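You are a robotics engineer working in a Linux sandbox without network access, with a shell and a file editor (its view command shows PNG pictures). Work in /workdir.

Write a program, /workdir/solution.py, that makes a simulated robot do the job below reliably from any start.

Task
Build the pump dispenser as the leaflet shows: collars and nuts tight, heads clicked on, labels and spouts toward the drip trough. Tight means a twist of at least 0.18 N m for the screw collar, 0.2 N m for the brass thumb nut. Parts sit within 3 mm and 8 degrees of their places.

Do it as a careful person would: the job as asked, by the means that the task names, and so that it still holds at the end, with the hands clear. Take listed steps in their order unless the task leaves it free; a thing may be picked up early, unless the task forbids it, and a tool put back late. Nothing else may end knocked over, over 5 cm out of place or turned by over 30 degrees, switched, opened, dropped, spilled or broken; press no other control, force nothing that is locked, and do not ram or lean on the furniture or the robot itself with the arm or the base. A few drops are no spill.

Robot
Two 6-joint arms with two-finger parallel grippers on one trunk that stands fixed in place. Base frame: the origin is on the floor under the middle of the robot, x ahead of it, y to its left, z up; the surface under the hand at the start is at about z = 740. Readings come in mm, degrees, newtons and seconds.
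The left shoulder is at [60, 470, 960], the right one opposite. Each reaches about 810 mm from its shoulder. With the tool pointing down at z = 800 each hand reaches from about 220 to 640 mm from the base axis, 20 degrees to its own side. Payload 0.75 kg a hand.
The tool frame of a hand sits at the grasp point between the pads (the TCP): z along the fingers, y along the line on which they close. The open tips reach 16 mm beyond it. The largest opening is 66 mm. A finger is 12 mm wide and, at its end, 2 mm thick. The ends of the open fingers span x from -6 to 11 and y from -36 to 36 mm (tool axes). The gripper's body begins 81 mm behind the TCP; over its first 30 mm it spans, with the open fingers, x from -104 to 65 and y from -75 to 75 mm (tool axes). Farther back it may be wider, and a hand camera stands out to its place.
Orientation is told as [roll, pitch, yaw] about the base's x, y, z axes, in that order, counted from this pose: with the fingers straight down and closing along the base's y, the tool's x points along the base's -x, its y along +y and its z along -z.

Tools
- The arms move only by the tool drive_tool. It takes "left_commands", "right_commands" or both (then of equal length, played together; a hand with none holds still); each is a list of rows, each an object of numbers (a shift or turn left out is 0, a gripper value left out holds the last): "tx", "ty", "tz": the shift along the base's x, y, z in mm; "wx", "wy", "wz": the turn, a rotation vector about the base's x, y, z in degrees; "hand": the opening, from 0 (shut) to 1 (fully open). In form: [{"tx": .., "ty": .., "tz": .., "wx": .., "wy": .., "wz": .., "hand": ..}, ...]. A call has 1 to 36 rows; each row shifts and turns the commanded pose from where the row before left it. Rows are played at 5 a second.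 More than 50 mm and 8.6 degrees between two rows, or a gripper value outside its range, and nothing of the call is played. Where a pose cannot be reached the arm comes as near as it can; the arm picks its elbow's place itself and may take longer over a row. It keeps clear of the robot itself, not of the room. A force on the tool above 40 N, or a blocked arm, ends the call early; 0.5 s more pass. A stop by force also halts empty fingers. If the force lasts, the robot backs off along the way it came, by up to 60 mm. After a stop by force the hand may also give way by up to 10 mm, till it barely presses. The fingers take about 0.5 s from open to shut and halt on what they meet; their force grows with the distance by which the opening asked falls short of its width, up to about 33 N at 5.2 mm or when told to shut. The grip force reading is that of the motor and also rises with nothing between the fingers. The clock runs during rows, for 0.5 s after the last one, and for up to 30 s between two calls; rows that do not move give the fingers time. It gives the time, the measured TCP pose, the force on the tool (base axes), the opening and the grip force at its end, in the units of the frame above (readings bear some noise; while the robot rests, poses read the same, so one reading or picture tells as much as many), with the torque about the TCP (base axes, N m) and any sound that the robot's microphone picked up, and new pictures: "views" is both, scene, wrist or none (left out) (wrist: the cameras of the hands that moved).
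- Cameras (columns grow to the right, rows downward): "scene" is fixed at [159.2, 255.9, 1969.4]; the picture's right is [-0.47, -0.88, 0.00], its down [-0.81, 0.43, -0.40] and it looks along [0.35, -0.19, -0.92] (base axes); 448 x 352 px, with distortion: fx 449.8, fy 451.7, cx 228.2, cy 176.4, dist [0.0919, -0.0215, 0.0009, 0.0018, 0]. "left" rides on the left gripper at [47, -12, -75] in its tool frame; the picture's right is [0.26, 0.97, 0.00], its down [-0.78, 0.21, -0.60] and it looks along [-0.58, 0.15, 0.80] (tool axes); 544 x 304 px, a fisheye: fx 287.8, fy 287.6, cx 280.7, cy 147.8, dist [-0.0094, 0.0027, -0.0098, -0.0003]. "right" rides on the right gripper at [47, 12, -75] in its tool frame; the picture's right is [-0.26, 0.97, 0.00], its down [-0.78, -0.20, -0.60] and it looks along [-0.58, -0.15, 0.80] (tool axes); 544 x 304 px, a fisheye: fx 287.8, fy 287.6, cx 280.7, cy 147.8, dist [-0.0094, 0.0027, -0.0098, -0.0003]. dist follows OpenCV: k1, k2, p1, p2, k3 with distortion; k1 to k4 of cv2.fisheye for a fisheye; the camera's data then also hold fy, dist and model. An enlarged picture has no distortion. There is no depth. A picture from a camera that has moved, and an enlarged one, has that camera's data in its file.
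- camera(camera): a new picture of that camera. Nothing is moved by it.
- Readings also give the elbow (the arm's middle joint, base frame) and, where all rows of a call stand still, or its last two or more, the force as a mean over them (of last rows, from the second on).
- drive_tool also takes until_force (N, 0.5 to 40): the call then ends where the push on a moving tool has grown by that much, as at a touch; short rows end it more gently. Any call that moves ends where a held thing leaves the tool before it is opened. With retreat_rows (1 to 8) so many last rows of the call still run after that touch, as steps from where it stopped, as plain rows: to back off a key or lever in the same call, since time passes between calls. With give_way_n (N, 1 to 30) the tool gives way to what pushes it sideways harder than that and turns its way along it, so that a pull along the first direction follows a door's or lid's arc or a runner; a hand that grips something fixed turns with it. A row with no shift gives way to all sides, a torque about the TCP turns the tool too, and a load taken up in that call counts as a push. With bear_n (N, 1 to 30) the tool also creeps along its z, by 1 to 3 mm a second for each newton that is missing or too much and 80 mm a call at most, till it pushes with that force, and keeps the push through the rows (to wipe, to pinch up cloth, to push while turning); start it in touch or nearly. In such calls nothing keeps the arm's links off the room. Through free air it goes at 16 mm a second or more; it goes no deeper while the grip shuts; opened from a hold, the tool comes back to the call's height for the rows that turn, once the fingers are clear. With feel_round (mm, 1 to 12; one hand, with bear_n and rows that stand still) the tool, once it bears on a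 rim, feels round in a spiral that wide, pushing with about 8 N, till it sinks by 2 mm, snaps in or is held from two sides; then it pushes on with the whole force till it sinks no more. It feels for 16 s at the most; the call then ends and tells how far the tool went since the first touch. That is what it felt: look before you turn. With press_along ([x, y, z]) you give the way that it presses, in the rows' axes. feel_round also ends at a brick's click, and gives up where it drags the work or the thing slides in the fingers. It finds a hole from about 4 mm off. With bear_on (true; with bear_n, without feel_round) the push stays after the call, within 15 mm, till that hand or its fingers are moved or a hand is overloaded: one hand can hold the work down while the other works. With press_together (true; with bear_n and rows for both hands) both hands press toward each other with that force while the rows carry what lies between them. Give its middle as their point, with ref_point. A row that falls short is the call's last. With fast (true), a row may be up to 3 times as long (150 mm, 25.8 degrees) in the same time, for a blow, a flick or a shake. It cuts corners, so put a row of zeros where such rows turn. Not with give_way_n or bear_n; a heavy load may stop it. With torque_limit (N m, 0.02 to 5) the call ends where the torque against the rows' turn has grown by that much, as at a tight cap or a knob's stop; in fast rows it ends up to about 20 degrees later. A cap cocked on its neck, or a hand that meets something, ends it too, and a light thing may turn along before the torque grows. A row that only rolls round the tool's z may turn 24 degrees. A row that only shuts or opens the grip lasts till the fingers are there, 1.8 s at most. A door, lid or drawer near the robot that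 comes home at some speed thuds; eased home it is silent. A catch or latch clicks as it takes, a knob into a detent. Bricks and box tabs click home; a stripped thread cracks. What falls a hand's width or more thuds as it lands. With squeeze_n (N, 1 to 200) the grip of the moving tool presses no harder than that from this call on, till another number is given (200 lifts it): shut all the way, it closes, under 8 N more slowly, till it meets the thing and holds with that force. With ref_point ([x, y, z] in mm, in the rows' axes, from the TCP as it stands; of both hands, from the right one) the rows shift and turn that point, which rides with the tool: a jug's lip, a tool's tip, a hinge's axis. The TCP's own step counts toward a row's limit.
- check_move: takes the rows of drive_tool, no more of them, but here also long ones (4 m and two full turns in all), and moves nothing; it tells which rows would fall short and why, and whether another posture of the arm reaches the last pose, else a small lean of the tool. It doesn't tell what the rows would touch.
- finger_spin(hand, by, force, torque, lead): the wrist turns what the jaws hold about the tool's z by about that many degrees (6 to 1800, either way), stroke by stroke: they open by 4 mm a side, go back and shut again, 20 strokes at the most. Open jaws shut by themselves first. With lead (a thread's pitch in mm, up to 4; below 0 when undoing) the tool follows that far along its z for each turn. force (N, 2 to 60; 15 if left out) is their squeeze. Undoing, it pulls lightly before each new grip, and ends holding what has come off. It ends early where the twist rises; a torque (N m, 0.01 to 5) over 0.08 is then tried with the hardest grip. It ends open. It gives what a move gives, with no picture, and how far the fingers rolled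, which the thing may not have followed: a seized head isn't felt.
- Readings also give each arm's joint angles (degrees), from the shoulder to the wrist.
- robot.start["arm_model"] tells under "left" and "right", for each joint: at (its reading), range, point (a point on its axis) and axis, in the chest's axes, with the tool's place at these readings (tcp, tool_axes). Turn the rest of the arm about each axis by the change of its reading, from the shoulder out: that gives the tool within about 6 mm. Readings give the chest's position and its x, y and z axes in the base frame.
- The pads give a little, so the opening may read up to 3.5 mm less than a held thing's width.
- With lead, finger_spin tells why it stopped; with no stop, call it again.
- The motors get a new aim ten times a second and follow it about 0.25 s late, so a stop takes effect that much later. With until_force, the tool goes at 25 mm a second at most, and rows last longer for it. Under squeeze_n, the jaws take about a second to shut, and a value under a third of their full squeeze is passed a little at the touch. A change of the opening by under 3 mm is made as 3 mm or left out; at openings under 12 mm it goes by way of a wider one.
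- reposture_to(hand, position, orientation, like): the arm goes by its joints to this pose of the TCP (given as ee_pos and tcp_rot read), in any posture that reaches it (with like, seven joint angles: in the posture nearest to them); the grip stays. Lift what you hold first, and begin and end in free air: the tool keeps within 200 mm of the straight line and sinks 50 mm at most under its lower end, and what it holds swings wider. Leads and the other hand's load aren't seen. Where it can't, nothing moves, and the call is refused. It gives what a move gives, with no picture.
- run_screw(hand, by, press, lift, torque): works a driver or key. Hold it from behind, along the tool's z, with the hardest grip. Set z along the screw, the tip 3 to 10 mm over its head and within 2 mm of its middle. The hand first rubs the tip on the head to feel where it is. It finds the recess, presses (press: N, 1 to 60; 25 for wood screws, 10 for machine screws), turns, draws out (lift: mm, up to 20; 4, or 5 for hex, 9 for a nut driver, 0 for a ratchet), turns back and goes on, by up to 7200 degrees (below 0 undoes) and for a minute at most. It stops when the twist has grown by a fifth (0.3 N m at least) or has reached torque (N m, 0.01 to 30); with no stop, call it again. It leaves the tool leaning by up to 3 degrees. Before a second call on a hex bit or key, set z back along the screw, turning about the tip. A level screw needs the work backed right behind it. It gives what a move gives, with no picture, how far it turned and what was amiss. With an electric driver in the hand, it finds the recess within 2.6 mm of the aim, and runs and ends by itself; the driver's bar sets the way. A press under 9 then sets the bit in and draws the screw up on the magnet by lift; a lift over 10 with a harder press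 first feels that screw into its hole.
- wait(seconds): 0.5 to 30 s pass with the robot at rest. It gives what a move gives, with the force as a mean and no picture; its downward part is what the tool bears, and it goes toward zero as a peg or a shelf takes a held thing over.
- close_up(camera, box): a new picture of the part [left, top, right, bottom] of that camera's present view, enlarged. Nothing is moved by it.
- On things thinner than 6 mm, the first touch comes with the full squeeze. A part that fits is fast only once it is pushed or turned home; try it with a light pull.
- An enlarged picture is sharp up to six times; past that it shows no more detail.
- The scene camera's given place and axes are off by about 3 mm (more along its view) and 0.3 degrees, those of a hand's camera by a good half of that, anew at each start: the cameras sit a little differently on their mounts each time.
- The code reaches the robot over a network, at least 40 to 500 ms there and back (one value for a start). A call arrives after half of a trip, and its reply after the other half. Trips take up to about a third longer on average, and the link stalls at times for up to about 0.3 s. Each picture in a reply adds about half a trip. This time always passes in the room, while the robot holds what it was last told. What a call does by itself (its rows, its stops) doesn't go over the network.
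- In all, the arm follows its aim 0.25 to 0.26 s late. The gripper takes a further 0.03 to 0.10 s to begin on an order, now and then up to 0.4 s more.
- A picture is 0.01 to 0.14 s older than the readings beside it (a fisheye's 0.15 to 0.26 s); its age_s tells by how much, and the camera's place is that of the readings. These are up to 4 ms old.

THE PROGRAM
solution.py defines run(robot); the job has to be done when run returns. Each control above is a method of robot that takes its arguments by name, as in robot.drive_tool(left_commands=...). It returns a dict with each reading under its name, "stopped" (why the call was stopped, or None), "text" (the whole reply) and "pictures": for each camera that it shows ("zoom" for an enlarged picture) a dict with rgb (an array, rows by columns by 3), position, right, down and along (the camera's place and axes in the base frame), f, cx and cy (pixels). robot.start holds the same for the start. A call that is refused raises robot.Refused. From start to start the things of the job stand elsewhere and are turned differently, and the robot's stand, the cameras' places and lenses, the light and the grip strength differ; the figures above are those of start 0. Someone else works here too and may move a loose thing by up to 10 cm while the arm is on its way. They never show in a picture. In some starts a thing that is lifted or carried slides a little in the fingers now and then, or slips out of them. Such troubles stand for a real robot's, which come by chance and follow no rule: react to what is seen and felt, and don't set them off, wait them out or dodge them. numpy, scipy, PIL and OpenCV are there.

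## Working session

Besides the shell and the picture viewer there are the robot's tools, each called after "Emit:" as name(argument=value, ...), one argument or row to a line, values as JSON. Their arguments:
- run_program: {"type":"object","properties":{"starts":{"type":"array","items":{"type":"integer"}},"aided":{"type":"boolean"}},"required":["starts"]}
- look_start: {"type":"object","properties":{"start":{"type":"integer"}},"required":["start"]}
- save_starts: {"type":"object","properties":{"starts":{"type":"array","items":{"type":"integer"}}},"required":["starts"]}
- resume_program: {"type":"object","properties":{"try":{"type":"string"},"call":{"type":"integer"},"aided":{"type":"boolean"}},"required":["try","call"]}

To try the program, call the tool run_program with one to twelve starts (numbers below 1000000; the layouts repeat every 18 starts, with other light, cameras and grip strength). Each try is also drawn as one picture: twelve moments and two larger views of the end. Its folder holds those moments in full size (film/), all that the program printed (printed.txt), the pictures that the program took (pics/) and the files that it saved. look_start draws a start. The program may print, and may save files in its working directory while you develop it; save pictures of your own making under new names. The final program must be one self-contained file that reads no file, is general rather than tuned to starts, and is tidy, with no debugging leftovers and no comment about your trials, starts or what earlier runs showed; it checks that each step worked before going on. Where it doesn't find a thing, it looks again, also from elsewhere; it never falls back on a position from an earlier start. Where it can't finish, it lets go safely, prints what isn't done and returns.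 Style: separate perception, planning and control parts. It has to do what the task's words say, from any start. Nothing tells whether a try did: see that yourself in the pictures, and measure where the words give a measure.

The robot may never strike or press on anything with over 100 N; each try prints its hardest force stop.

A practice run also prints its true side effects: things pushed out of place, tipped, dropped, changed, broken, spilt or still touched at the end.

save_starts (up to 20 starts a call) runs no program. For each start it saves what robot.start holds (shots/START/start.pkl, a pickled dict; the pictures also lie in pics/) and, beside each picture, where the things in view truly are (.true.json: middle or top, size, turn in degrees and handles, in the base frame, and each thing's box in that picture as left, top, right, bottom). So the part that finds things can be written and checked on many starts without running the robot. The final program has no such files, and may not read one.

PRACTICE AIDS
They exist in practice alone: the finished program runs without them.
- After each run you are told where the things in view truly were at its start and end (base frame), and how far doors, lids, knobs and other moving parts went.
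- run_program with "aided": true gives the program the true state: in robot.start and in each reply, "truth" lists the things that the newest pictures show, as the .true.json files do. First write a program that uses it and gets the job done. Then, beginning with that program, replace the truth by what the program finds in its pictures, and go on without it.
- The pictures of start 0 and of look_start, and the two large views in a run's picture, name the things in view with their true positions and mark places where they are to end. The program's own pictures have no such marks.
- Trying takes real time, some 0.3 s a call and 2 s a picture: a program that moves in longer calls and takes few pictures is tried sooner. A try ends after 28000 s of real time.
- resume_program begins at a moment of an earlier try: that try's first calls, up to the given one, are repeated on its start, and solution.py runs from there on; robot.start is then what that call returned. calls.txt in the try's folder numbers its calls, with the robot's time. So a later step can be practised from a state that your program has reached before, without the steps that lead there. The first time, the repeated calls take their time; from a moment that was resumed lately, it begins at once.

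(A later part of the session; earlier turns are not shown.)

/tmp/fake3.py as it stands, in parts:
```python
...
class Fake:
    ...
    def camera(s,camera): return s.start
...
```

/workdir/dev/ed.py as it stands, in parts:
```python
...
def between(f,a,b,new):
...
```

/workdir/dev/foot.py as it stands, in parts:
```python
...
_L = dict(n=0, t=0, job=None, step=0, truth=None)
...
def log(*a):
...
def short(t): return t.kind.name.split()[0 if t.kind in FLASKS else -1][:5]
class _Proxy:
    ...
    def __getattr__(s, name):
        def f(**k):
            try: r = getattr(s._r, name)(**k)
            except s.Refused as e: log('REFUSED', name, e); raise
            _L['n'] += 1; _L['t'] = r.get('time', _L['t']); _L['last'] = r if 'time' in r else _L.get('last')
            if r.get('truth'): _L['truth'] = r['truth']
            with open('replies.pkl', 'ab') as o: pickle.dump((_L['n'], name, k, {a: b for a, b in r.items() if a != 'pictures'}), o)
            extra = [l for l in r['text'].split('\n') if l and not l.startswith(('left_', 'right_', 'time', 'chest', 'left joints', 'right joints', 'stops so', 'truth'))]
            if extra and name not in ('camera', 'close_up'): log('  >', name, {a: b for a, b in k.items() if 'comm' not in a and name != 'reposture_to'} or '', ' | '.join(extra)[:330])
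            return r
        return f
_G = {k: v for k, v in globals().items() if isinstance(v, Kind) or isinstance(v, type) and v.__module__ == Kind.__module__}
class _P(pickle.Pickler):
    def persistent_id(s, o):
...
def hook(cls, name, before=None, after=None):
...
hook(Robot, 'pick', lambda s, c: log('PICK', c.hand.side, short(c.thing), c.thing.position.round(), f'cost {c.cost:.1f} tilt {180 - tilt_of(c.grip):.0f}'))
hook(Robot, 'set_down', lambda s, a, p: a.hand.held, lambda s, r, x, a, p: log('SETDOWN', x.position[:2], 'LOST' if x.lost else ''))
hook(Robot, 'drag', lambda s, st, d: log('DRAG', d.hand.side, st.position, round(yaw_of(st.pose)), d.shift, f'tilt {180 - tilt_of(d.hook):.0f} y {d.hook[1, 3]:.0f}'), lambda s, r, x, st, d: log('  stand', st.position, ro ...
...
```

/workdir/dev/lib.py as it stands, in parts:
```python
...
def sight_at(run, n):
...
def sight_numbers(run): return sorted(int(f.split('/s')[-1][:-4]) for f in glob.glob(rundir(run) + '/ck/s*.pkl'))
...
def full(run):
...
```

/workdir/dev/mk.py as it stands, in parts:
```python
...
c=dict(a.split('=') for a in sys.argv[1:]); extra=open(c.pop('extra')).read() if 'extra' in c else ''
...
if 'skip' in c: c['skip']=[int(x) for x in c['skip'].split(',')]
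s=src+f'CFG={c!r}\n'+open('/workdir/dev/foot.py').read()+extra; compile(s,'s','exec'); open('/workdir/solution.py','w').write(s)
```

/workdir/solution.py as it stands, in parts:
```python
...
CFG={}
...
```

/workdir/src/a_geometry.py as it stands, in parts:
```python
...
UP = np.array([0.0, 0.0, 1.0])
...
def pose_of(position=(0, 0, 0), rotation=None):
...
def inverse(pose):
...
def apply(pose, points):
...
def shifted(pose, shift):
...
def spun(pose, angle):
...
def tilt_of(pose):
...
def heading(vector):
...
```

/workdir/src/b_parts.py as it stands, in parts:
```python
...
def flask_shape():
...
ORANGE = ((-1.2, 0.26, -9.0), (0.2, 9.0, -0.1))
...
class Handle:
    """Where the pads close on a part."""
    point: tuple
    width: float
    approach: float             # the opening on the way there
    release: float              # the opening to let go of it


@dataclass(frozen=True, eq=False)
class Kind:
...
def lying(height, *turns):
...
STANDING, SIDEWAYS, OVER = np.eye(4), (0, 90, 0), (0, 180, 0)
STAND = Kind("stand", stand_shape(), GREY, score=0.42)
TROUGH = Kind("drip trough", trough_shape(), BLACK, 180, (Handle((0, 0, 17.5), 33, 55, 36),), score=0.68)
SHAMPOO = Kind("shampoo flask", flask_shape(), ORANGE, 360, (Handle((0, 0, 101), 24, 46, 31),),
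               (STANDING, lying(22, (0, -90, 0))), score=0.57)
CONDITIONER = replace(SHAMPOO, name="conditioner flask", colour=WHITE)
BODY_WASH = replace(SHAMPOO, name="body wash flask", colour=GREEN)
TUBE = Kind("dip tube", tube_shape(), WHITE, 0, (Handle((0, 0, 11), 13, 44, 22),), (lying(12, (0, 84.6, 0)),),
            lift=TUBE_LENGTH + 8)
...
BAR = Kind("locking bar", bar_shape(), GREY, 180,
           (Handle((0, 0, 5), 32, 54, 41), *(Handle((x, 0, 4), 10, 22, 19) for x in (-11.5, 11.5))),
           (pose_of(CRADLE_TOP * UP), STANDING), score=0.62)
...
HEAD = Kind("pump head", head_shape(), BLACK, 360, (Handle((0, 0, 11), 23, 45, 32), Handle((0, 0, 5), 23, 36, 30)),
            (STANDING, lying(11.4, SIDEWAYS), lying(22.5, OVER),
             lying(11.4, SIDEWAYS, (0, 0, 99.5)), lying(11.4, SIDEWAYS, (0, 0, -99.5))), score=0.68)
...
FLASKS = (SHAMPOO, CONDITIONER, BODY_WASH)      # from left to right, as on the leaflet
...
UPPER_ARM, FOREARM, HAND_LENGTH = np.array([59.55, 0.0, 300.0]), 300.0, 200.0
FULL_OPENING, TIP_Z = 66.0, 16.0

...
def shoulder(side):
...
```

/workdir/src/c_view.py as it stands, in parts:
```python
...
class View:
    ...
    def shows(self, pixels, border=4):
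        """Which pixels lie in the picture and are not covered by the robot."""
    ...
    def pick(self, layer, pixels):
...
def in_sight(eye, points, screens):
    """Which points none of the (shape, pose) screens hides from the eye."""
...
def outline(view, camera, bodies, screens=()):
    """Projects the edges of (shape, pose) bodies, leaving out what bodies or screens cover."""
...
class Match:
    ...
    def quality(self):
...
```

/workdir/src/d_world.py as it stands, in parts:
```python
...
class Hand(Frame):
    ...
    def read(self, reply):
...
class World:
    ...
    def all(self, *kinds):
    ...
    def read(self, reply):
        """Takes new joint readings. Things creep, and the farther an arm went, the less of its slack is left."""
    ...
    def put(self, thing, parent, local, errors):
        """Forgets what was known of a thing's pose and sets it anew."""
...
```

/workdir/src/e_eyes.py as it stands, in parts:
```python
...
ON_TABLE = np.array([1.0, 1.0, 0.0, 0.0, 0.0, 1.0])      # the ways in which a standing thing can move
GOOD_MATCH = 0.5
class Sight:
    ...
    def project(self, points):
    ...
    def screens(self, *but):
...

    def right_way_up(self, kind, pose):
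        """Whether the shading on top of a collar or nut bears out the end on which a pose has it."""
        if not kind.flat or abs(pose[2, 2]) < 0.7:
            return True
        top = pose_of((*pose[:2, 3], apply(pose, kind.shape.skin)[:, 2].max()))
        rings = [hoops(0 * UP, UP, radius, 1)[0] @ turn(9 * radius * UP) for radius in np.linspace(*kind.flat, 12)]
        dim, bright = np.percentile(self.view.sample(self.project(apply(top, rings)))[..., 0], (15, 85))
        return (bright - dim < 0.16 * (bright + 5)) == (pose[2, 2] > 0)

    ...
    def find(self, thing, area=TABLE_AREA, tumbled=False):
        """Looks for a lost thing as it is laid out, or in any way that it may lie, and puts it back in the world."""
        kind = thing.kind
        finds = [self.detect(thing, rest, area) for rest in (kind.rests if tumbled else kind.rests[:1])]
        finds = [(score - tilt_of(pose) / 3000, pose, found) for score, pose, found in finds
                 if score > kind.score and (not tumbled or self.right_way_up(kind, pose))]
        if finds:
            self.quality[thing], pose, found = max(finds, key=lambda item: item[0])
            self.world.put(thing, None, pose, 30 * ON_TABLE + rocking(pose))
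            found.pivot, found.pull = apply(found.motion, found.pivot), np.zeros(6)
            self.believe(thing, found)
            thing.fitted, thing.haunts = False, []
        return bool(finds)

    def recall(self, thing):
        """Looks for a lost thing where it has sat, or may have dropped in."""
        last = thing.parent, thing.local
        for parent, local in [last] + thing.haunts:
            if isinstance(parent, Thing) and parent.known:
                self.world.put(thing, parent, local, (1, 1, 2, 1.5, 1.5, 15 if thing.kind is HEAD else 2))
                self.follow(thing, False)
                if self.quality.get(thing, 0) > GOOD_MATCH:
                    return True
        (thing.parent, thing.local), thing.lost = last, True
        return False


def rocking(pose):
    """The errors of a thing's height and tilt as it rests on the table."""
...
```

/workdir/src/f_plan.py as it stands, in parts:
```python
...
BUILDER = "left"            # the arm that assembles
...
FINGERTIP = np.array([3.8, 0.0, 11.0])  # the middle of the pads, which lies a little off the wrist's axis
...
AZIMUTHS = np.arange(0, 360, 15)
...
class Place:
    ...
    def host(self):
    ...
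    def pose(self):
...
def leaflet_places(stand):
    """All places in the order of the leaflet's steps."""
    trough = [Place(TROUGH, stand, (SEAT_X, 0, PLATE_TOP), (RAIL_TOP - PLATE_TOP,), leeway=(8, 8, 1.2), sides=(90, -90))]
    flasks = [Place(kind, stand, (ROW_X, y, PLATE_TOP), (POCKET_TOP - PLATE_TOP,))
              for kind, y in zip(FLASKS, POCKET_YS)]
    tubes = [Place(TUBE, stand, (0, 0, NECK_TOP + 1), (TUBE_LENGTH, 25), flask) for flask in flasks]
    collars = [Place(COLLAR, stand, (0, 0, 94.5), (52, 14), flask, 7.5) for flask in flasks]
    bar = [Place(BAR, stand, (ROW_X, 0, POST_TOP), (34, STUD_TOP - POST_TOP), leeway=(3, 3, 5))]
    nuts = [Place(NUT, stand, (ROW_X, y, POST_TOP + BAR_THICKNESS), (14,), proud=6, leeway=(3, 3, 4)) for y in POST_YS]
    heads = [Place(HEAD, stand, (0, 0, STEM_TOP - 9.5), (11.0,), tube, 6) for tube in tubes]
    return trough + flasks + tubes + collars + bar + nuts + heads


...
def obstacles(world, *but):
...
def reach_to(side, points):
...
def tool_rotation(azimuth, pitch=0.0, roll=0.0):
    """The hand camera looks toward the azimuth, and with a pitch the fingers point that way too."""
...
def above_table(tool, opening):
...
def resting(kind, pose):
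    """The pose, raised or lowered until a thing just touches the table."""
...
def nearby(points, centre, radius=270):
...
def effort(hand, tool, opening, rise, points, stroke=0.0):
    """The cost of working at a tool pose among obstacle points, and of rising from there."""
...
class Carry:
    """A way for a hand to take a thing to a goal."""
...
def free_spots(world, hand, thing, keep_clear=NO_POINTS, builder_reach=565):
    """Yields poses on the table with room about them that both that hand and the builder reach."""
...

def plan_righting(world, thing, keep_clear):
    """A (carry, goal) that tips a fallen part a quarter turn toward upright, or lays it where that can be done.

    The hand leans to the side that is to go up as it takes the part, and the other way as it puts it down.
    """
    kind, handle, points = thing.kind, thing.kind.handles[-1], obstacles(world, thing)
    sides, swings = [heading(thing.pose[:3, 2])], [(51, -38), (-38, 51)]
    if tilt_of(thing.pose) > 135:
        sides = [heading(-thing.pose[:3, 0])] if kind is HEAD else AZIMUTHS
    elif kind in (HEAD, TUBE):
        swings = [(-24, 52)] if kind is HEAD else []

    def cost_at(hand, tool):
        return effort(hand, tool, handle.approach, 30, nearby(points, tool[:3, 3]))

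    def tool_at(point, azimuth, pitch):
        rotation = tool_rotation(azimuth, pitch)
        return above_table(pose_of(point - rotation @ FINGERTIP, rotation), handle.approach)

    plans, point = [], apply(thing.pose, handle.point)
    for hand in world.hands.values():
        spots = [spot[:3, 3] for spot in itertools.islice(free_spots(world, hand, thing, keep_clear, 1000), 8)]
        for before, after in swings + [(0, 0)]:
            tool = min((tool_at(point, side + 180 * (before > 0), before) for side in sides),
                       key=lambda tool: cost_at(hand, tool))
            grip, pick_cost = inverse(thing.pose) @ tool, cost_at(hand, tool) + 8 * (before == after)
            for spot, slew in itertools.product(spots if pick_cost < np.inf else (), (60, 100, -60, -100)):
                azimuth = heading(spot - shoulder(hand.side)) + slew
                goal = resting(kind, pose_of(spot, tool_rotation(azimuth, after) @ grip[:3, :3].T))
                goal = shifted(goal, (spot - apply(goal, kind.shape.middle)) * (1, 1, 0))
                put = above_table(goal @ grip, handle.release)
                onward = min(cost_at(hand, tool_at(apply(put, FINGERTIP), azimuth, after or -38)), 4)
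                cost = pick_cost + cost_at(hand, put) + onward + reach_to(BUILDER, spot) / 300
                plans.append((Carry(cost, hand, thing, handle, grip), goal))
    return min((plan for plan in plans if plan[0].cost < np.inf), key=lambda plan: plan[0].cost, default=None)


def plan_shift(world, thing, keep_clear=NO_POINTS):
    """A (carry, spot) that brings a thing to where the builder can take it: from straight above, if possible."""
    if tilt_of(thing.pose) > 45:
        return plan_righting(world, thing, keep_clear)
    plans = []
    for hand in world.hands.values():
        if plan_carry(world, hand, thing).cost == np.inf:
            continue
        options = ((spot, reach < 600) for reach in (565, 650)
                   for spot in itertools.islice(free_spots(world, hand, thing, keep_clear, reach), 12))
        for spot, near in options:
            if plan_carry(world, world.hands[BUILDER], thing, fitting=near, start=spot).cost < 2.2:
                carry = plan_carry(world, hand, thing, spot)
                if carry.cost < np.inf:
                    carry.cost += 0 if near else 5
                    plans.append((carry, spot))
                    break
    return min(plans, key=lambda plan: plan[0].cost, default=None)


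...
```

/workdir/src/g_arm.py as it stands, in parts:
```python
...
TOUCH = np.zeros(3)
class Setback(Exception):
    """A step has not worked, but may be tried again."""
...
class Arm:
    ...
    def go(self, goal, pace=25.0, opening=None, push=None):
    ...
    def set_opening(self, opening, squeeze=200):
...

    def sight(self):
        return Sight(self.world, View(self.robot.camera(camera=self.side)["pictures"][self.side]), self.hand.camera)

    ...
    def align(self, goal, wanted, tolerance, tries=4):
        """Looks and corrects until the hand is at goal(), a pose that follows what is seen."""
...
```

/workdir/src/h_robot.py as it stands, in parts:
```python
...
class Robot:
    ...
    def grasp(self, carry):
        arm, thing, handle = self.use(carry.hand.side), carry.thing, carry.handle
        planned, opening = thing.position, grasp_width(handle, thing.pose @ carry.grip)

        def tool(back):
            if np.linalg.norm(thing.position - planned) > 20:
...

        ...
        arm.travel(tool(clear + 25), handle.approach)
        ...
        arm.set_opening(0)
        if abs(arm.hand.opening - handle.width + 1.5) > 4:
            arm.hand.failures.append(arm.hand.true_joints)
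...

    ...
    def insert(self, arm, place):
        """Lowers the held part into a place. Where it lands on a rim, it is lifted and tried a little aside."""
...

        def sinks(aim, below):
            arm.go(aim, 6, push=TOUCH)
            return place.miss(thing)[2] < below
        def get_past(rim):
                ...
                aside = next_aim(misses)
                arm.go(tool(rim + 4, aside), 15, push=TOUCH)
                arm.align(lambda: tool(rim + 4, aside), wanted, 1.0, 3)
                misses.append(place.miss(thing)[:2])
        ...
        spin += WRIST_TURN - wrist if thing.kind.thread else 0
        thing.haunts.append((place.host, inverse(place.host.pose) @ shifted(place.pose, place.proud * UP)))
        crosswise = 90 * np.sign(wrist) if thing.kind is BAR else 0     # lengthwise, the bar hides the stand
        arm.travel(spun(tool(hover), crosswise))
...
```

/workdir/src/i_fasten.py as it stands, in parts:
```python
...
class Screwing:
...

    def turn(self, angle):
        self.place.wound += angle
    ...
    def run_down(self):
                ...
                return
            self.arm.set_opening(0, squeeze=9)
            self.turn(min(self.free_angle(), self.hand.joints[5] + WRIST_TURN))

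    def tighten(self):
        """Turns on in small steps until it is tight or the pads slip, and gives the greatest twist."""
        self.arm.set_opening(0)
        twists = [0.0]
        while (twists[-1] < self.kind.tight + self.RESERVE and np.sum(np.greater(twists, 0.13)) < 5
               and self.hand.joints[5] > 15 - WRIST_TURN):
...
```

View /workdir/view/a.png

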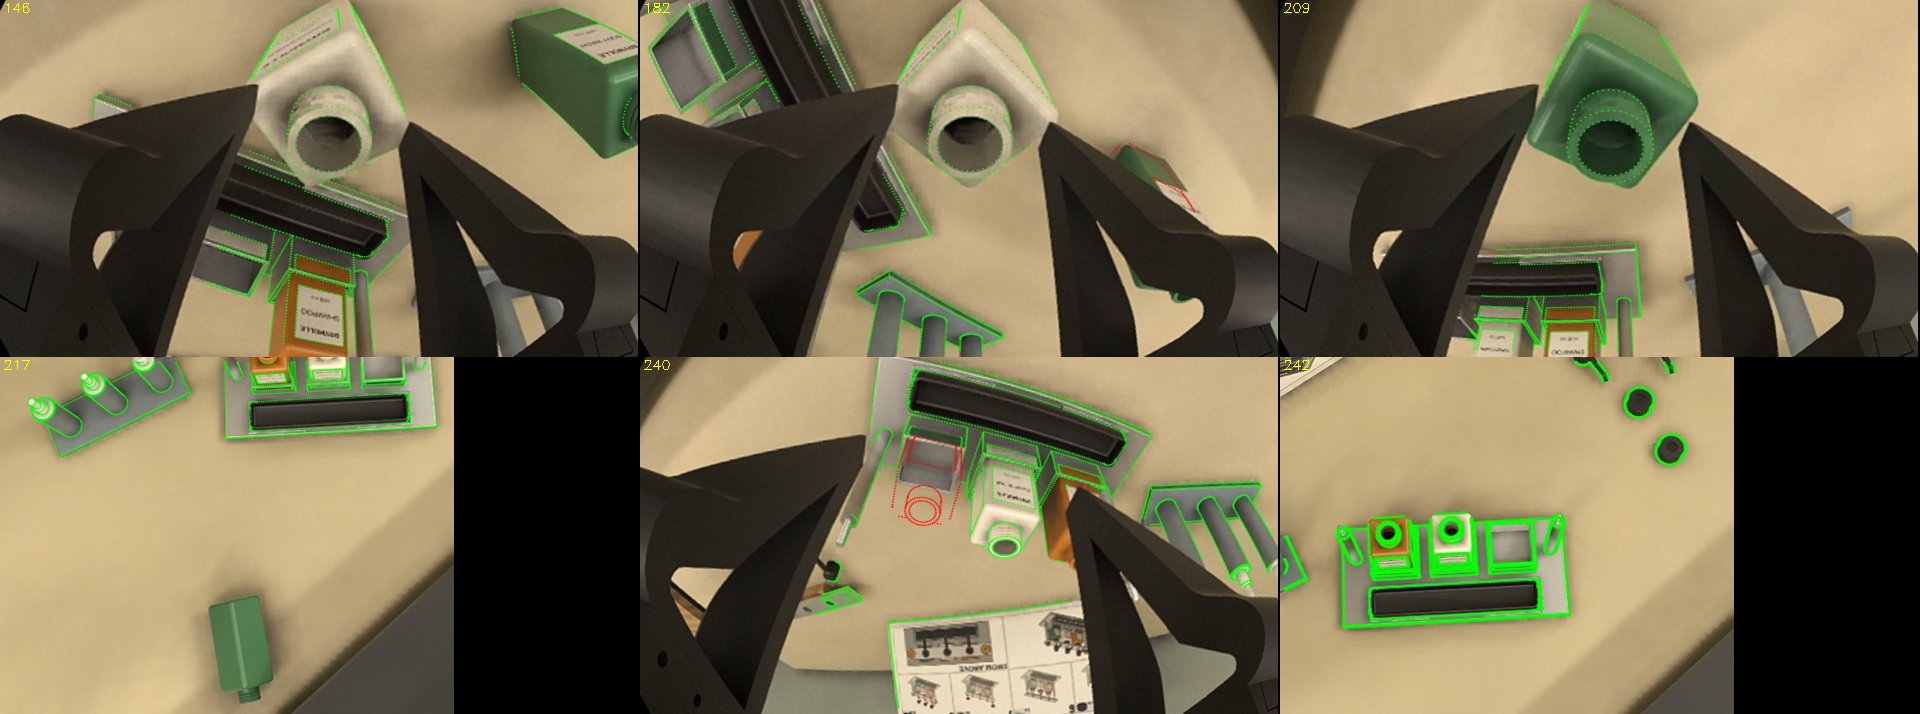

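```bash
cd /workdir
cat > /tmp/e.py <<'E'
import sys; sys.path.insert(0,'dev'); from ed import *
sub('b','''    release: float              # the opening to let go of it
''','''    release: float              # the opening to let go of it
    play: float = 4.0           # how far from the width the pads may stop in a sound grip
''')
sub('b','''SHAMPOO = Kind("shampoo flask", flask_shape(), ORANGE, 360, (Handle((0, 0, 101), 24, 46, 31),),
               (STANDING, lying(22, (0, -90, 0))), score=0.57)''','''SHAMPOO = Kind("shampoo flask", flask_shape(), ORANGE, 360,
               (Handle((0, 0, 101), 24, 46, 31), Handle((0, 0, 42), 51, 66, 64, 10)),
               (STANDING, lying(22, (0, -90, 0)), lying(29, (0, -90, 0), (0, 0, 45))), score=0.57)''')
sub('h',"if abs(arm.hand.opening - handle.width + 1.5) > 4:","if abs(arm.hand.opening - handle.width + 1.5) > handle.play:")
between('f','def plan_righting','def plan_shift','''def plan_righting(world, thing, keep_clear):
    """A (carry, goal) that tips a fallen part a quarter turn toward upright, or lays it where that can be done.

    A way to do so is a handle, the hand's azimuth against the part's top end, and its pitches as it takes the part
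    and as it puts it down. A tube cannot stand, so it is only tipped on its way into a flask.
    """
    kind, points = thing.kind, obstacles(world, thing)
    tips = [(kind.handles[0], 180, 51, -38), (kind.handles[0], 0, -38, 51)][:1 if kind is TUBE else 2]
    tips = [(kind.handles[1], 0, -24, 52)] if kind is HEAD else tips
    moves = [(handle, side, pitch, pitch) for handle in kind.handles for side in (0, 180) for pitch in (0, 24, 42)]

    def cost_at(hand, handle, tool):
        return effort(hand, tool, handle.approach, 30, nearby(points, tool[:3, 3]))

    def taking(hand, pose, handle, side, pitch):
        """The cheapest (cost, tool pose) to take the part from a pose."""
        ends = [heading(pose[:3, 2])] if tilt_of(pose) < 135 else [heading(-pose[:3, 0])] if kind.span else AZIMUTHS
        rotations = [tool_rotation(end + side, pitch) for end in ends]
        tools = [above_table(pose_of(apply(pose, handle.point) - rotation @ FINGERTIP, rotation), handle.approach)
                 for rotation in rotations]
        return min(((cost_at(hand, handle, tool), tool) for tool in tools), key=lambda option: option[0])

    plans = []
    for hand in world.hands.values():
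        spots = [spot[:3, 3] for spot in itertools.islice(free_spots(world, hand, thing, keep_clear, 1000), 8)]
        for handle, side, before, after in moves + tips * (kind is not TUBE):
            pick_cost, tool = taking(hand, thing.pose, handle, side, before)
            grip, pick_cost = inverse(thing.pose) @ tool, pick_cost + (8 + before / 25) * (before == after)
            for spot, slew in itertools.product(spots if pick_cost < np.inf else (), (60, 100, -60, -100)):
                azimuth = heading(spot - shoulder(hand.side)) + slew
                goal = resting(kind, pose_of(spot, tool_rotation(azimuth, after) @ grip[:3, :3].T))
                goal = shifted(goal, (spot - apply(goal, kind.shape.middle)) * (1, 1, 0))
                onward = min(4, *(taking(hand, goal, *way[:3])[0] for way in tips)) if tilt_of(goal) > 45 else 0
                cost = pick_cost + cost_at(hand, handle, above_table(goal @ grip, handle.release)) + onward
                plans.append((Carry(cost + reach_to(BUILDER, spot) / 300, hand, thing, handle, grip), goal))
    return min((plan for plan in plans if plan[0].cost < np.inf), key=lambda plan: plan[0].cost, default=None)


''')
sub('e','''    def right_way_up(self, kind, pose):''','''    def colour_share(self, thing):
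        """How much of a thing, of all that nothing stands in front of, shows in its own colour."""
        points = apply(thing.pose, thing.kind.shape.skin * (0.8, 0.8, 0.95))
        pixels = self.project(points[in_sight(self.camera.position, points, self.screens(thing))])
        coloured = self.view.pick(cv2.inRange(self.colours, *thing.kind.colour), pixels) > 0
        return np.sum(coloured & self.view.shows(pixels)) / (len(pixels) + 1)

    def right_way_up(self, kind, pose):''')
E
python /tmp/e.py; cat > /tmp/a.py <<'E'
exec(open('/workdir/dev/lib.py').read())
import collections
S=collections.defaultdict(list)
for d in sorted(glob.glob('/workdir/runs/03[23]*')):
    run=d.split('/')[-1]; R=full(run)
    for i,n in enumerate(sight_numbers(run)):
        scene=R[n][1]=='close_up'
        if not scene and i%12: continue
        s,w=sight_at(run,n)
        for t in s.world.all():
            if t.handle and isinstance(t.parent,Thing) and s.view.shows(s.project(t.skin)).mean()>.7:
                seen=outline(s.view,s.camera.pose,[t.body],s.screens(t))
                if len(seen)>30: S[t.kind.name,scene].append(s.colour_share(t))
for k,v in sorted(S.items()): print(k,len(v),np.percentile(v,(0,10,50,100)))
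E
python /tmp/a.py
```

```text
('body wash flask', False) 26 [0.   0.26 0.76 0.88]
('body wash flask', True) 4 [0.33 0.33 0.37 0.75]
('conditioner flask', False) 20 [0.   0.   0.61 0.94]
('conditioner flask', True) 18 [0.56 0.61 0.82 0.86]
('dip tube', False) 80 [0.   0.09 0.59 0.99]
('dip tube', True) 36 [0.19 0.47 0.98 0.99]
('drip trough', False) 32 [0.22 0.58 0.8  1.  ]
('drip trough', True) 20 [0.71 0.8  1.   1.  ]
('locking bar', False) 6 [0.05 0.3  0.62 0.75]
('locking bar', True) 3 [0.52 0.53 0.53 0.6 ]
('pump head', False) 4 [0.66 0.68 0.77 0.82]
('screw collar', False) 6 [0.56 0.58 0.65 0.95]
('screw collar', True) 2 [0.96 0.96 0.97 0.99]
('shampoo flask', False) 28 [0.37 0.54 0.7  0.82]
('shampoo flask', True) 19 [0.44 0.46 0.73 0.8 ]
('thumb nut', False) 21 [0.46 0.67 0.89 0.97]
('thumb nut', True) 4 [0.27 0.44 0.83 0.94]
```

```bash
cd /workdir && cat > /tmp/a.py <<'E'
exec(open('/workdir/dev/lib.py').read())
import collections
S=collections.defaultdict(list)
for d in sorted(glob.glob('/workdir/runs/03[23]*')):
    run=d.split('/')[-1]; R=full(run)
    for i,n in enumerate(sight_numbers(run)):
        scene=R[n][1]=='close_up'
        if not scene and (i%25 or n<100): continue
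        s,w=sight_at(run,n); W=s.world
        if not W.all(STAND) or any(h.held for h in W.hands.values()) and not scene: continue
        places=leaflet_places(W.all(STAND)[0])
        for p in places:
            if p.base and not p.base.thing: continue
            p.thing=next(filter(p.bears,W.all(p.kind)),None)
        k=next((i for i,p in enumerate(places) if not p.thing),None)
        if k is None: continue
        for p,there in ((places[k-1],True),(places[k],False)):
            if there and not k: continue
            t=p.thing or [t for t in W.things if t.kind is p.kind and not t.fitted][0]
            t.parent=None; t.lost=True; t.haunts=[(p.host,inverse(p.host.pose)@(shifted(p.pose,p.proud*UP*(not there))))]
            s.quality={}; ok=s.recall(t)
            if t in s.quality: print(run,n,'scene' if scene else 'wrist',t.kind.name,there,'%.2f'%s.quality[t],'%.2f'%s.colour_share(t) if ok else '') if ok or there else 0
E
python /tmp/a.py | sort -k4 | awk '{print}' | cut -c5- | column -c 200
```

```text
bash: column: command not found
Traceback (most recent call last):
  File "/tmp/a.py", line 19, in <module>
    t=p.thing or [t for t in W.things if t.kind is p.kind and not t.fitted][0]
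                 ~~~~~~~~~~~~~~~~~~~~~~~~~~~~~~~~~~~~~~~~~~~~~~~~~~~~~~~~~~^^^
IndexError: list index out of range
```

```bash
cd /workdir && sed -i 's/if t.kind is p.kind and not t.fitted\]\[0\]/if t.kind is p.kind and t not in [q.thing for q in places]][0]/' /tmp/a.py; python /tmp/a.py | sort -k4 | cut -c10- | paste - - | cut -c1-150
```

```text
40 413 wrist body wash flask False 0.62 0.00	40 217 scene body wash flask False 0.71 0.00
40 240 wrist body wash flask True 0.22 	40 217 scene conditioner flask True 0.62 0.41
40 242 scene conditioner flask True 0.74 0.82	40 413 wrist conditioner flask True 0.75 0.76
40 222 scene conditioner flask True 0.76 0.83	40 333 wrist conditioner flask True 0.77 0.42
40 278 scene conditioner flask True 0.77 0.83	41 160 wrist conditioner flask True 0.78 0.20
40 329 scene conditioner flask True 0.78 0.83	40 399 scene conditioner flask True 0.78 0.84
40 258 scene conditioner flask True 0.78 0.86	40 434 scene conditioner flask True 0.79 0.84
40 294 scene conditioner flask True 0.79 0.85	40 364 scene conditioner flask True 0.79 0.85
40 238 scene conditioner flask True 0.79 0.86	49 156 wrist conditioner flask True 0.80 0.26
40 383 scene conditioner flask True 0.81 0.81	40 313 scene conditioner flask True 0.82 0.82
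40 348 scene conditioner flask True 0.82 0.82	40 418 scene conditioner flask True 0.82 0.82
43 56 scene drip trough False 0.54 0.00	37 488 wrist screw collar True 0.48 
37 384 wrist screw collar True 0.63 0.75	105 400 wrist screw collar True 0.68 0.96
39 423 wrist screw collar True 0.68 0.98	47 394 wrist screw collar True 0.69 0.98
41 419 wrist screw collar True 0.70 0.98	80 398 wrist screw collar True 0.71 0.98
48 515 scene screw collar True 0.86 0.99	40 153 scene shampoo flask True 0.77 0.74
41 758 wrist thumb nut False 0.61 0.00	41 762 scene thumb nut True 0.08 
41 761 scene thumb nut True 0.19 	47 731 wrist thumb nut True 0.60 0.79
80 615 wrist thumb nut True 0.64 0.93	105 598 wrist thumb nut True 0.66 0.94
41 624 wrist thumb nut True 0.66 0.94	39 664 wrist thumb nut True 0.68 0.94
41 750 scene thumb nut True 0.70 0.94	48 725 wrist thumb nut True 0.71 0.84
41 733 scene thumb nut True 0.75 0.91	
```

```bash
cd /workdir && python - <<'E'
import sys; sys.path.insert(0,'dev'); from ed import *
sub('e',"if self.quality.get(thing, 0) > GOOD_MATCH:\n                    return True","if self.quality.get(thing, 0) > GOOD_MATCH and self.colour_share(thing) > 0.15:\n                    return True")
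E
dev/lg 033_start48 462 520 190
```

```text
 462   792   look 0.6s  colla 0.58 d0.1/0.2 stand 0.73 d0.3/0.1 body 0.74 d0.3/0.1 | tro80 rac67 tub76 tub68 tub74 col84 col20
 462   792   miss [-0.1 -0.1 57.6  0.  -0.3  0. ] 
 463   794   move l 10 touch err [ 1.3 -2.2  4.  -0.5 -0.7 -0.2] [0.0, -0.8, 2.6] tw -0.06
 463   794   miss [ 1.6 -2.4 47.9 -0.4 -0.7  0. ] 
 464   796   move l 14 touch err [ 4.  -4.4 16.1 -1.2 -1.5 -0. ] [2.3, -2.4, 15.9] tw -0.07
 465   796   look 0.7s  colla 0.60 d2.5/2.0 stand 0.67 d0.4/0.2 body 0.67 d0.3/0.2 | tro75 rac56 sha90 tub0 tub67 tub66 col76 col54
 466   799   move l 4 err [ 4.3 -5.4 16.5 -1.4 -1.4 -0. ]  
 467   799   look 0.6s  colla 0.52 d0.1/0.5 stand 0.72 d0.3/0.1 body 0.61 d0.4/0.0 | tro76 rac57 sha90 tub11 tub69 tub61 col81 col70
 468   801   move l 1 err [ 3.9 -4.4 16.2 -1.3 -1.5 -0. ]  
 469   801   look 0.5s  colla 0.68 d3.6/2.5 stand 0.77 d0.4/0.1 body 0.55 d0.3/0.1 | tro77 rac64 sha89 tub0 tub66 tub65 col81 col69
 469   801   miss [ 2.3 -3.3 31.4 -3.5 -0.2  0.1] 
 470   804   move l 6 touch err [ 3.7 -3.2 20.4 -1.4 -1.8 -0.1] [-7.6, 6.6, 21.8] tw -0.07
 470   804   miss [ 4.5 -3.8 26.1 -1.4 -1.8  0. ] 
 471   806   move l 2 touch err [ 2.5 -2.4  8.  -0.7 -1.  -0.1] [-6.3, 5.3, 9.8] tw -0.03
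 472   806   look 0.8s  colla 0.50 d0.0/0.0 stand 0.69 d0.2/0.1 body 0.55 d0.3/0.1 | tro70 rac57 sha90 tub13 tub66 tub60 col79 col69
 473   809   move l 0 err [ 2.  -1.9  8.1 -0.8 -0.9 -0. ]  
 474   809   look 0.5s  colla 0.50 d1.3/0.6 stand 0.71 d0.1/0.0 body 0.54 d0.2/0.1 | tro75 rac59 sha90 tub10 tub67 tub58 col83 col69
 475   811   move l 0 err [ 2.  -2.3  9.1 -0.7 -1.2 -0.3]  
 476   811   look 0.6s  colla 0.52 d0.5/0.7 stand 0.70 d0.0/0.0 body 0.52 d0.2/0.1 | tro76 rac59 sha89 tub13 tub68 tub62 col84 col68
 476   811   miss [ 2.6 -2.7 27.3 -0.9 -1.8  0. ] 
 477   814   move l 3 touch err [ 3.9 -4.3 20.4 -1.6 -1.8 -0.2] [-4.2, 2.7, 24.6] tw 0.06
 477   814   miss [ 4.7 -4.9 26.2 -1.6 -1.8  0. ] 
 478   816   move l 0 touch err [ 3.7 -4.1  8.4 -1.  -0.9 -0. ] [-5.3, 3.5, 12.4] tw -0.03
 479   816   look 0.8s  colla 0.56 d2.7/2.5 stand 0.72 d0.3/0.0 body 0.57 d0.5/0.1 | tro77 rac58 sha90 tub16 tub63 tub64 col79 col69
 480   819   move l 2 err [ 2.2 -3.7 10.7 -1.  -0.8 -0.1]  
 481   819   look 0.8s  colla 0.50 d0.3/1.0 stand 0.73 d0.4/0.1 body 0.58 d0.2/0.1 | tro76 rac61 sha88 tub19 tub61 tub60 col78 col65
 482   821   move l 2 err [ 3.6 -5.  10.9 -1.2 -1.3 -0.1]  
 483   821   look 0.8s  colla 0.43 d0.0/0.0 stand 0.72 d0.5/0.1 body 0.51 d0.6/0.1 | tro76 rac59 sha89 con88 tub11 tub64 tub63 col81 col67
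 483   821   miss [ 3.7 -5.1 28.8 -1.1 -1.3  0. ] 
 484   825   move l 23 touch err [ 1.6 -0.9  0.1 -0.3 -0.4 -0.1] [0.6, -2.1, 14.5] tw 0.01
 484   825   miss [ 1.8 -1.   6.  -0.3 -0.4  0. ] 
 484   825 FINISH colla ck [ 0.3 -0.2  5.7]
 485   826   move l 1 touch err [ 0.5 -0.5  0.  -0.2 -0.1  0. ] [1.5, -2.3, 8.2] tw 0.07
 486   828   opening 39 39.4 0.0
 487   830   move l 13 err [ -2.1   3.3 -13.5   1.    1.1   0.1]  
 488   830   look 1.0s  colla 0.33 d5.7/0.4 body 0.36 d6.3/0.2 stand 0.77 d6.4/0.2 | tro64 rac58 sha78 tub26 tub58 col64 col28
 489   833   move l 6 err [ -2.1   2.1 -11.7   1.    1.1   0.2]  
 489   833   miss [ 0.6 -0.4  5.7  0.   0.1 -0. ] 
 490   835   opening 0 24.0 6.9
 490   835   miss [ 0.6 -0.4  5.7  0.   0.1 -0. ] 
 490   835   miss [ 0.6 -0.4  5.7  0.   0.1 -0. ] 
 491   840   move l 9 touch err [ 5.2  5.3 -6.3 -0.  -0.1  1.1] [7.3, -3.8, -1.3] tw 0.19
 492   841   move l 1 touch err [ 0.5 -0.8  0.2 -0.2 -0.1 -0.1] [-1.3, 1.3, 1.2] tw 0.04
 493   842   > drive_tool {'squeeze_n': 200} heard: thud
 493   842   opening 39 38.6 0.0
 494   847   move l 3 err [-0.6  1.8 -5.5  0.6  0.5  0.2]  
 495   847   look 0.8s  colla 0.28 d5.0/0.3 body 0.64 d4.8/0.3 stand 0.67 d3.9/0.7 | tro67 rac56 sha90 con84 tub48 tub65 col77 col67
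 496   849   move l 6 err [-0.8  1.5 -5.5  0.2  0.6  0.2]  
 496   849   miss [ 0.8 -0.2  3.   0.1 -0.  -0. ] 
 497   851   opening 0 24.0 8.4
 497   851   miss [ 0.8 -0.2  3.   0.1 -0.  -0. ] 
 497   851   miss [ 0.8 -0.2  3.   0.1 -0.  -0. ] 
 498   856   move l 2 touch err [-1.6 -0.2 -2.9  0.1  0.3  0.2] [6.2, -4.6, 0.5] tw 0.18
 499   857   move l 0 touch err [-0.   0.  -0.1 -0.  -0.  -0. ] [1.8, -1.5, 2.8] tw 0.04
 500   858   opening 39 38.6 0.0
 501   862   move l 3 err [-1.6  1.5 -3.1  0.2  0.3 -0.3]  
 502   862   look 1.1s  colla 0.38 d0.5/0.2 body 0.47 d0.7/0.2 stand 0.75 d0.4/0.2 | tro73 rac65 sha92 tub51 tub63 col76 col73
 503   865   move l 3 err [ 0.7 -0.2 -0.8 -0.1 -0.  -0. ]  
 503   865   miss [ 0.7 -0.2  0.4  0.  -0.  -0. ] 
 504   867   opening 0 23.8 8.9
 504   867   miss [ 0.7 -0.2  0.4  0.  -0.  -0. ] 
 504   867   miss [ 0.7 -0.2  0.4  0.  -0.  -0. ] 
 505   870   > drive_tool {'fast': True} stopped in row 8 (left hand): the held thing left the tool; the commanded pose is now the measured one
 505   870 SETBACK the left arm stopped: stopped in row 8 (left hand): the held thing left the tool; the commanded pose is now the measured one
 506   872   opening 39 39.2 0.1
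 507   873   move l 33 err [ 2.6 -2.7  8.6 -0.7 -1.   0.5]  
 507   873   miss [-66.4 115.2  -1.3   0.9  -0.1  -0. ] 
 507   873   miss [-33.3  58.1   0.1   0.9   0.6  -0. ] 
 507   873   miss [ 0.7 -0.2  0.   0.  -0.  -0. ] 
 507   873   miss [ 0.7 -0.2  0.   0.  -0.  -0. ] 
 507   873   miss [ 0.7 -0.2  0.   0.  -0.  -0. ] 
 508   875   move l 46 err [ 2.9 -3.   8.8 -0.7 -1.1  0.5]  
 510   878   move l 12 err [-1.2 -1.8 -0.2 -0.1 -0.2  0.4]  
 511   880   move l 36 err [-1.6 -0.6 -0.2  0.1 -0.1  0.4]  
 512   880   look 0.8s  colla 0.33 d0.5/0.2 | sta83 tro79 rac67 bod68 bar84 lea97 tub49
 512   880 SETBACK the screw collar is not where it was
 512   880 RECOVER ck ['colla']
 513   885   move l 363 err [-1.3  0.8  0.9  0.1 -0.4  0.1]  
 514   886   move l 4 err [-0.7  0.5 -2.8  0.1  0.4  0.1]  
 515   886   look 0.6s  | sta80 tro90 rac73 sha79 bod71 con70 tub77 tub60 tub56 col83 col85 hea90 hea88
 515   886   recall colla False 0.3
 515   886   find colla 0.95 [579. 105. 740.] -104 0
 516   886   find colla 0.88 [578. 105. 740.] 31 0
 516   886   miss [-66.4 114.3  -0.7   0.9  -0.1  -0. ] 
 516   886   miss [-33.4  57.4   0.3   0.8   0.5  -0. ] 
 516   886   miss [ 132.5  -41.3 -104.9    0.1   -0.3    0. ] 
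 516   886 PICK left colla [578. 105. 740.] cost 1.9 tilt 24
 517   892   move l 418 err [-1.3  0.   0.   0.1  0.1  0.1]  
 518   895   move l 146 err [-0.2 -0.3 -0.1  0.1  0.1  0.1]  
 519   895   look 0.6s  colla 0.76 d1.3/1.1 | bar75 lea86
 520   898   move l 22 err [-0.9 -0.2 -0.3 -0.1  0.1  0.2]  
```

```bash
cd /workdir && dev/lg 033_start48 448 462 170; rm -f view/a.png; dev/ov 033_start48 3 640 462 465 469 476 483 488; ls view
```

```text
 448   770   move l 289 err [-0.1 -0.8  1.5 -0.6 -0.5  0.4]  
 449   773   move l 148 err [-1.3  3.8 -4.3  0.5  0.2 -0.2]  
 450   773   look 0.1s  colla 0.88 d0.4/0.2 | 
 451   775   move l 17 err [ 0.7 -0.6  1.1  0.2 -0.   0. ]  
 452   775   look 0.1s  colla 0.87 d0.2/0.2 | 
 453   777   move l 17 err [-0.2  0.7 -1.1  0.  -0.2 -0.1]  
 454   777   look 0.1s  colla 0.82 d0.4/0.1 | 
 455   779   opening 0 31.1 33.0
 456   781   move l 22 err [-0.1  1.  -3.3  0.3  0.2  0. ]  
 456   781 INSERT colla ck
 457   786   move l 306 err [ 2.5 -1.3 -1.4  0.   0.3  0.1]  
 458   786   look 0.9s  colla 0.60 d0.6/0.4 stand 0.70 d0.5/0.4 body 0.67 d0.4/0.5 | tro80 rac62 sha88 tub78 tub68 tub72 col85 col17
 459   789   move l 7 touch err [ 1.4 -2.2  3.1 -0.3 -0.4  0.2] [9.3, -7.4, -0.4] tw 0.12
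 460   789   look 0.6s  colla 0.60 d0.2/0.2 stand 0.71 d0.2/0.1 body 0.70 d0.4/0.1 | tro82 rac66 sha87 tub84 tub70 tub69 col87 col21
 461   792   move l 3 err [-0.1 -0.5  1.5  0.1 -0.1 -0.3]  
 462   792   look 0.6s  colla 0.58 d0.1/0.2 stand 0.73 d0.3/0.1 body 0.74 d0.3/0.1 | tro80 rac67 tub76 tub68 tub74 col84 col20
 462   792   miss [-0.1 -0.1 57.6  0.  -0.3  0. ] 
a.png
b.png
c.png
m0.png
m1.png
m2.png
m3.png
m4.png
m5.png
p18.png
p19.png
p20.png
p21.png
p22.png
p23.png
p24.png
p25.png
p26.png
p27.png
p28.png
p29.png
p30.png
p31.png
p32.png
p33.png
p34.png
p35.png
```

View /workdir/view/a.png

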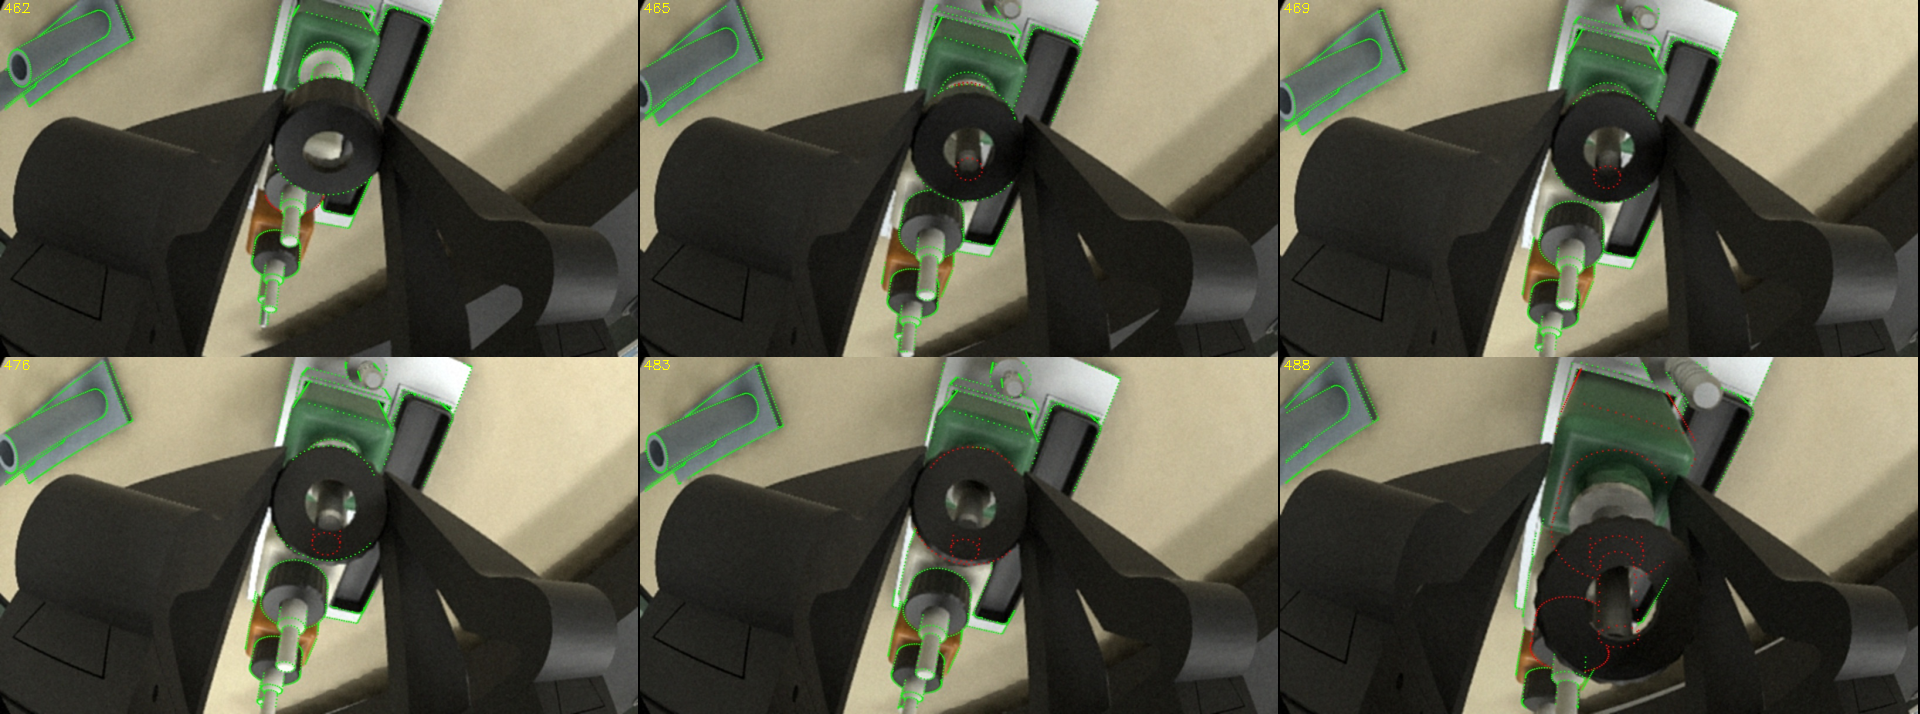

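```bash
cd /workdir && python - <<'E'
import sys; sys.path.insert(0,'dev'); from ed import *
sub('f',"(0, 0, 94.5), (52, 14), flask","(0, 0, 94.5), (52, 37, 14), flask")
sub('h','''                arm.go(tool(rim + 4, aside), 15, push=TOUCH)
                arm.align(''','''                if not sinks(tool(rim + 4, aside), rim + 16, 15):
                    break
                arm.align(''')
sub('h','''        def sinks(aim, below):
            arm.go(aim, 6, push=TOUCH)''','''        def sinks(aim, below, pace=6):
            arm.go(aim, pace, push=TOUCH)''')
sub('g','''    def sight(self):''','''    def grips(self, handle, squeeze=200):
        """Shuts the fingers, and tells whether they have stopped at a handle's width."""
        self.set_opening(0, squeeze)
        return abs(self.hand.opening + PAD_GIVE - handle.width) < handle.play

    def sight(self):''')
sub('b',"FULL_OPENING, TIP_Z = 66.0, 16.0","FULL_OPENING, TIP_Z, PAD_GIVE = 66.0, 16.0, 1.5")
sub('h','''        arm.set_opening(0)
        if abs(arm.hand.opening - handle.width + 1.5) > handle.play:
''','''        if not arm.grips(handle):
''')
sub('i','''    def turn(self, angle):''','''    def grip(self, squeeze=200):
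        if not self.arm.grips(self.thing.handle, squeeze):
            self.thing.lost = True
            raise Setback(f"the {self.kind.name} is not on its thread")

    def turn(self, angle):''')
sub('i',"            self.arm.set_opening(0, squeeze=9)\n","            self.grip(squeeze=9)\n")
sub('i',"        self.arm.set_opening(0)\n        twists","        self.grip()\n        twists")
sub('e',"self.world.put(thing, None, pose, 30 * ON_TABLE + rocking(pose))","""leaning = np.array([0, 0, 6, 4, 4, 0]) * (tumbled and thing.handle is not None and kind.span == 180)
            self.world.put(thing, None, pose, 30 * ON_TABLE + rocking(pose) + leaning)""")
sub('/workdir/dev/foot.py','''        def f(**k):
            try: r = getattr(s._r, name)(**k)
''','''        def f(**k):
            key = next((a for a in k if 'commands' in a), None); hand = key and _L['job'].world.hands[key[:-9]]
            if key and _L.get('drop') is not None and hand.held:
                rows, n = k[key], _L['drop']; _L['drop'] -= len(rows) + 3
                if _L['drop'] < 0:
                    _L['drop'] = None; n = min(n, len(rows) - 1, 33); w = min((hand.opening + 9) / 66, 1)
                    r = f(**{**k, key: rows[:n] + [dict(x, hand=w) for x in (rows[n:] + [{}])[:2]]})
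                    log('INJECTED DROP', short(hand.held), r[hand.side + '_ee_pos'])
                    return dict(f(**{key: [dict(hand=0)]}), stopped='injected')
            elif key: _L['drop'] = None
            try: r = getattr(s._r, name)(**k)
''')
sub('/workdir/dev/foot.py','''hook(Robot, 'set_down',''','''def _arm_drop(s, c):
    rng = _L.setdefault('rng', np.random.default_rng(int(abs(s.robot.start['left_ee_pos'][0]) * 10) + _L['n']))
    n = _L.setdefault('drops', {}); name = short(c.thing)
    if name in CFG.get('drop', '') and rng.random() < CFG.get('p', 40) / 100 and n.get(name, 0) < (1 if c.thing.kind in FLASKS + (BAR, TROUGH) else 2):
        n[name] = n.get(name, 0) + 1; _L['next_drop'] = int(rng.integers(3, CFG.get('rows', 20)))
hook(Robot, 'pick', _arm_drop)
hook(Robot, 'grasp', None, lambda s, r, x, c: _L.update(drop=_L.pop('next_drop', None)))
hook(Robot, 'set_down',''')
E
cat dev/mk.py; sed -i 's/SETDOWN\\|label/SETDOWN\\|INJECTED\\|label/' dev/ev
```

```text
# mk.py final | mk.py [resume=folder:call] [until=n] [skip=a,b] [strict=1] [extra=file]
import sys,glob
src=''.join(open(f).read() for f in sorted(glob.glob('/workdir/src/*.py')))
if sys.argv[1:]==['final']: open('/workdir/solution.py','w').write(src.rstrip()+'\n'); sys.exit()
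c=dict(a.split('=') for a in sys.argv[1:]); extra=open(c.pop('extra')).read() if 'extra' in c else ''
if 'resume' in c: f,n=c['resume'].split(':'); c['resume']=glob.glob(f'/workdir/runs/{f}*')[0]+f'/ck/{n}.pkl'; c['call']=int(n); open(c['resume'])
if 'until' in c: c['until']=int(c['until'])
if 'skip' in c: c['skip']=[int(x) for x in c['skip'].split(',')]
s=src+f'CFG={c!r}\n'+open('/workdir/dev/foot.py').read()+extra; compile(s,'s','exec'); open('/workdir/solution.py','w').write(s)
```

```bash
cd /workdir && python - <<'E'
import sys; sys.path.insert(0,'dev'); from ed import *
sub('h',"        thing.haunts.append((place.host, inverse(place.host.pose) @ shifted(place.pose, place.proud * UP)))\n",
"""        thing.haunts += [(place.host, inverse(place.host.pose) @ shifted(spun(place.pose, spin), height * UP))
                         for height in (place.proud, *place.rims)]
""")
sub('/workdir/dev/mk.py',"if 'until' in c: c['until']=int(c['until'])","for k in ('until','p','rows'):\n    if k in c: c[k]=int(c[k])")
E
timeout 500 python dev/fake.py 7 | cut -c1-900; python dev/mk.py drop=shamp,condi,body,troug,tube,colla,bar,nut,head p=30
```

```text
== 7  o  o  L:sham(0.2 t0)  >  L:body(0.2 t0)  >  L:trou(1.2 t12)  >  R:head(3.6 t24)  x275  R:coll(0.6 t0)  x265  L:coll(0.9 t0)  >  DRAG right c5.0 y1 t32 [-220.    0.]  L:head(0.7 t0)  >  DRAG left c4.3 y-3 t24 [  0. 220.]  L:trou(5.2 t0)   ! ['stand -0.0']  o ! ['stand -1.9']  o  o  L:sham(0.4 t0)    o  L:cond(0.8 t12)  >  o  L:cond(0.3 t0)    o  o  L:body(0.3 t0)    o  L:tube(4.5 t28)    L:tube(4.8 t36)    L:tube(5.1 t44)    R:coll(1.0 t0)  x315  R:coll(0.8 t0)  x265  L:coll(1.7 t0)    L:coll(1.9 t0) ! ['stand 2.4']    L:coll(1.9 t0)    R:bar(5.6 t0) ! ['stand 3.3']  >  L:bar(2.1 t12)  >  L:bar(2.1 t0)    R:nut(0.8 t0)  x295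  R:nut(1.1 t0)  x255  L:nut(1.6 t0)    L:nut(1.8 t0)    R:head(1.1 t0)  x295  R:head(5.3 t0)  >  L:head(3.0 t24)  >  L:head(0.8 t0)    L:head(1.0 t0)    L:head(1.3 t0)    o
   sim 1013s calls 457 cpu 35s
```

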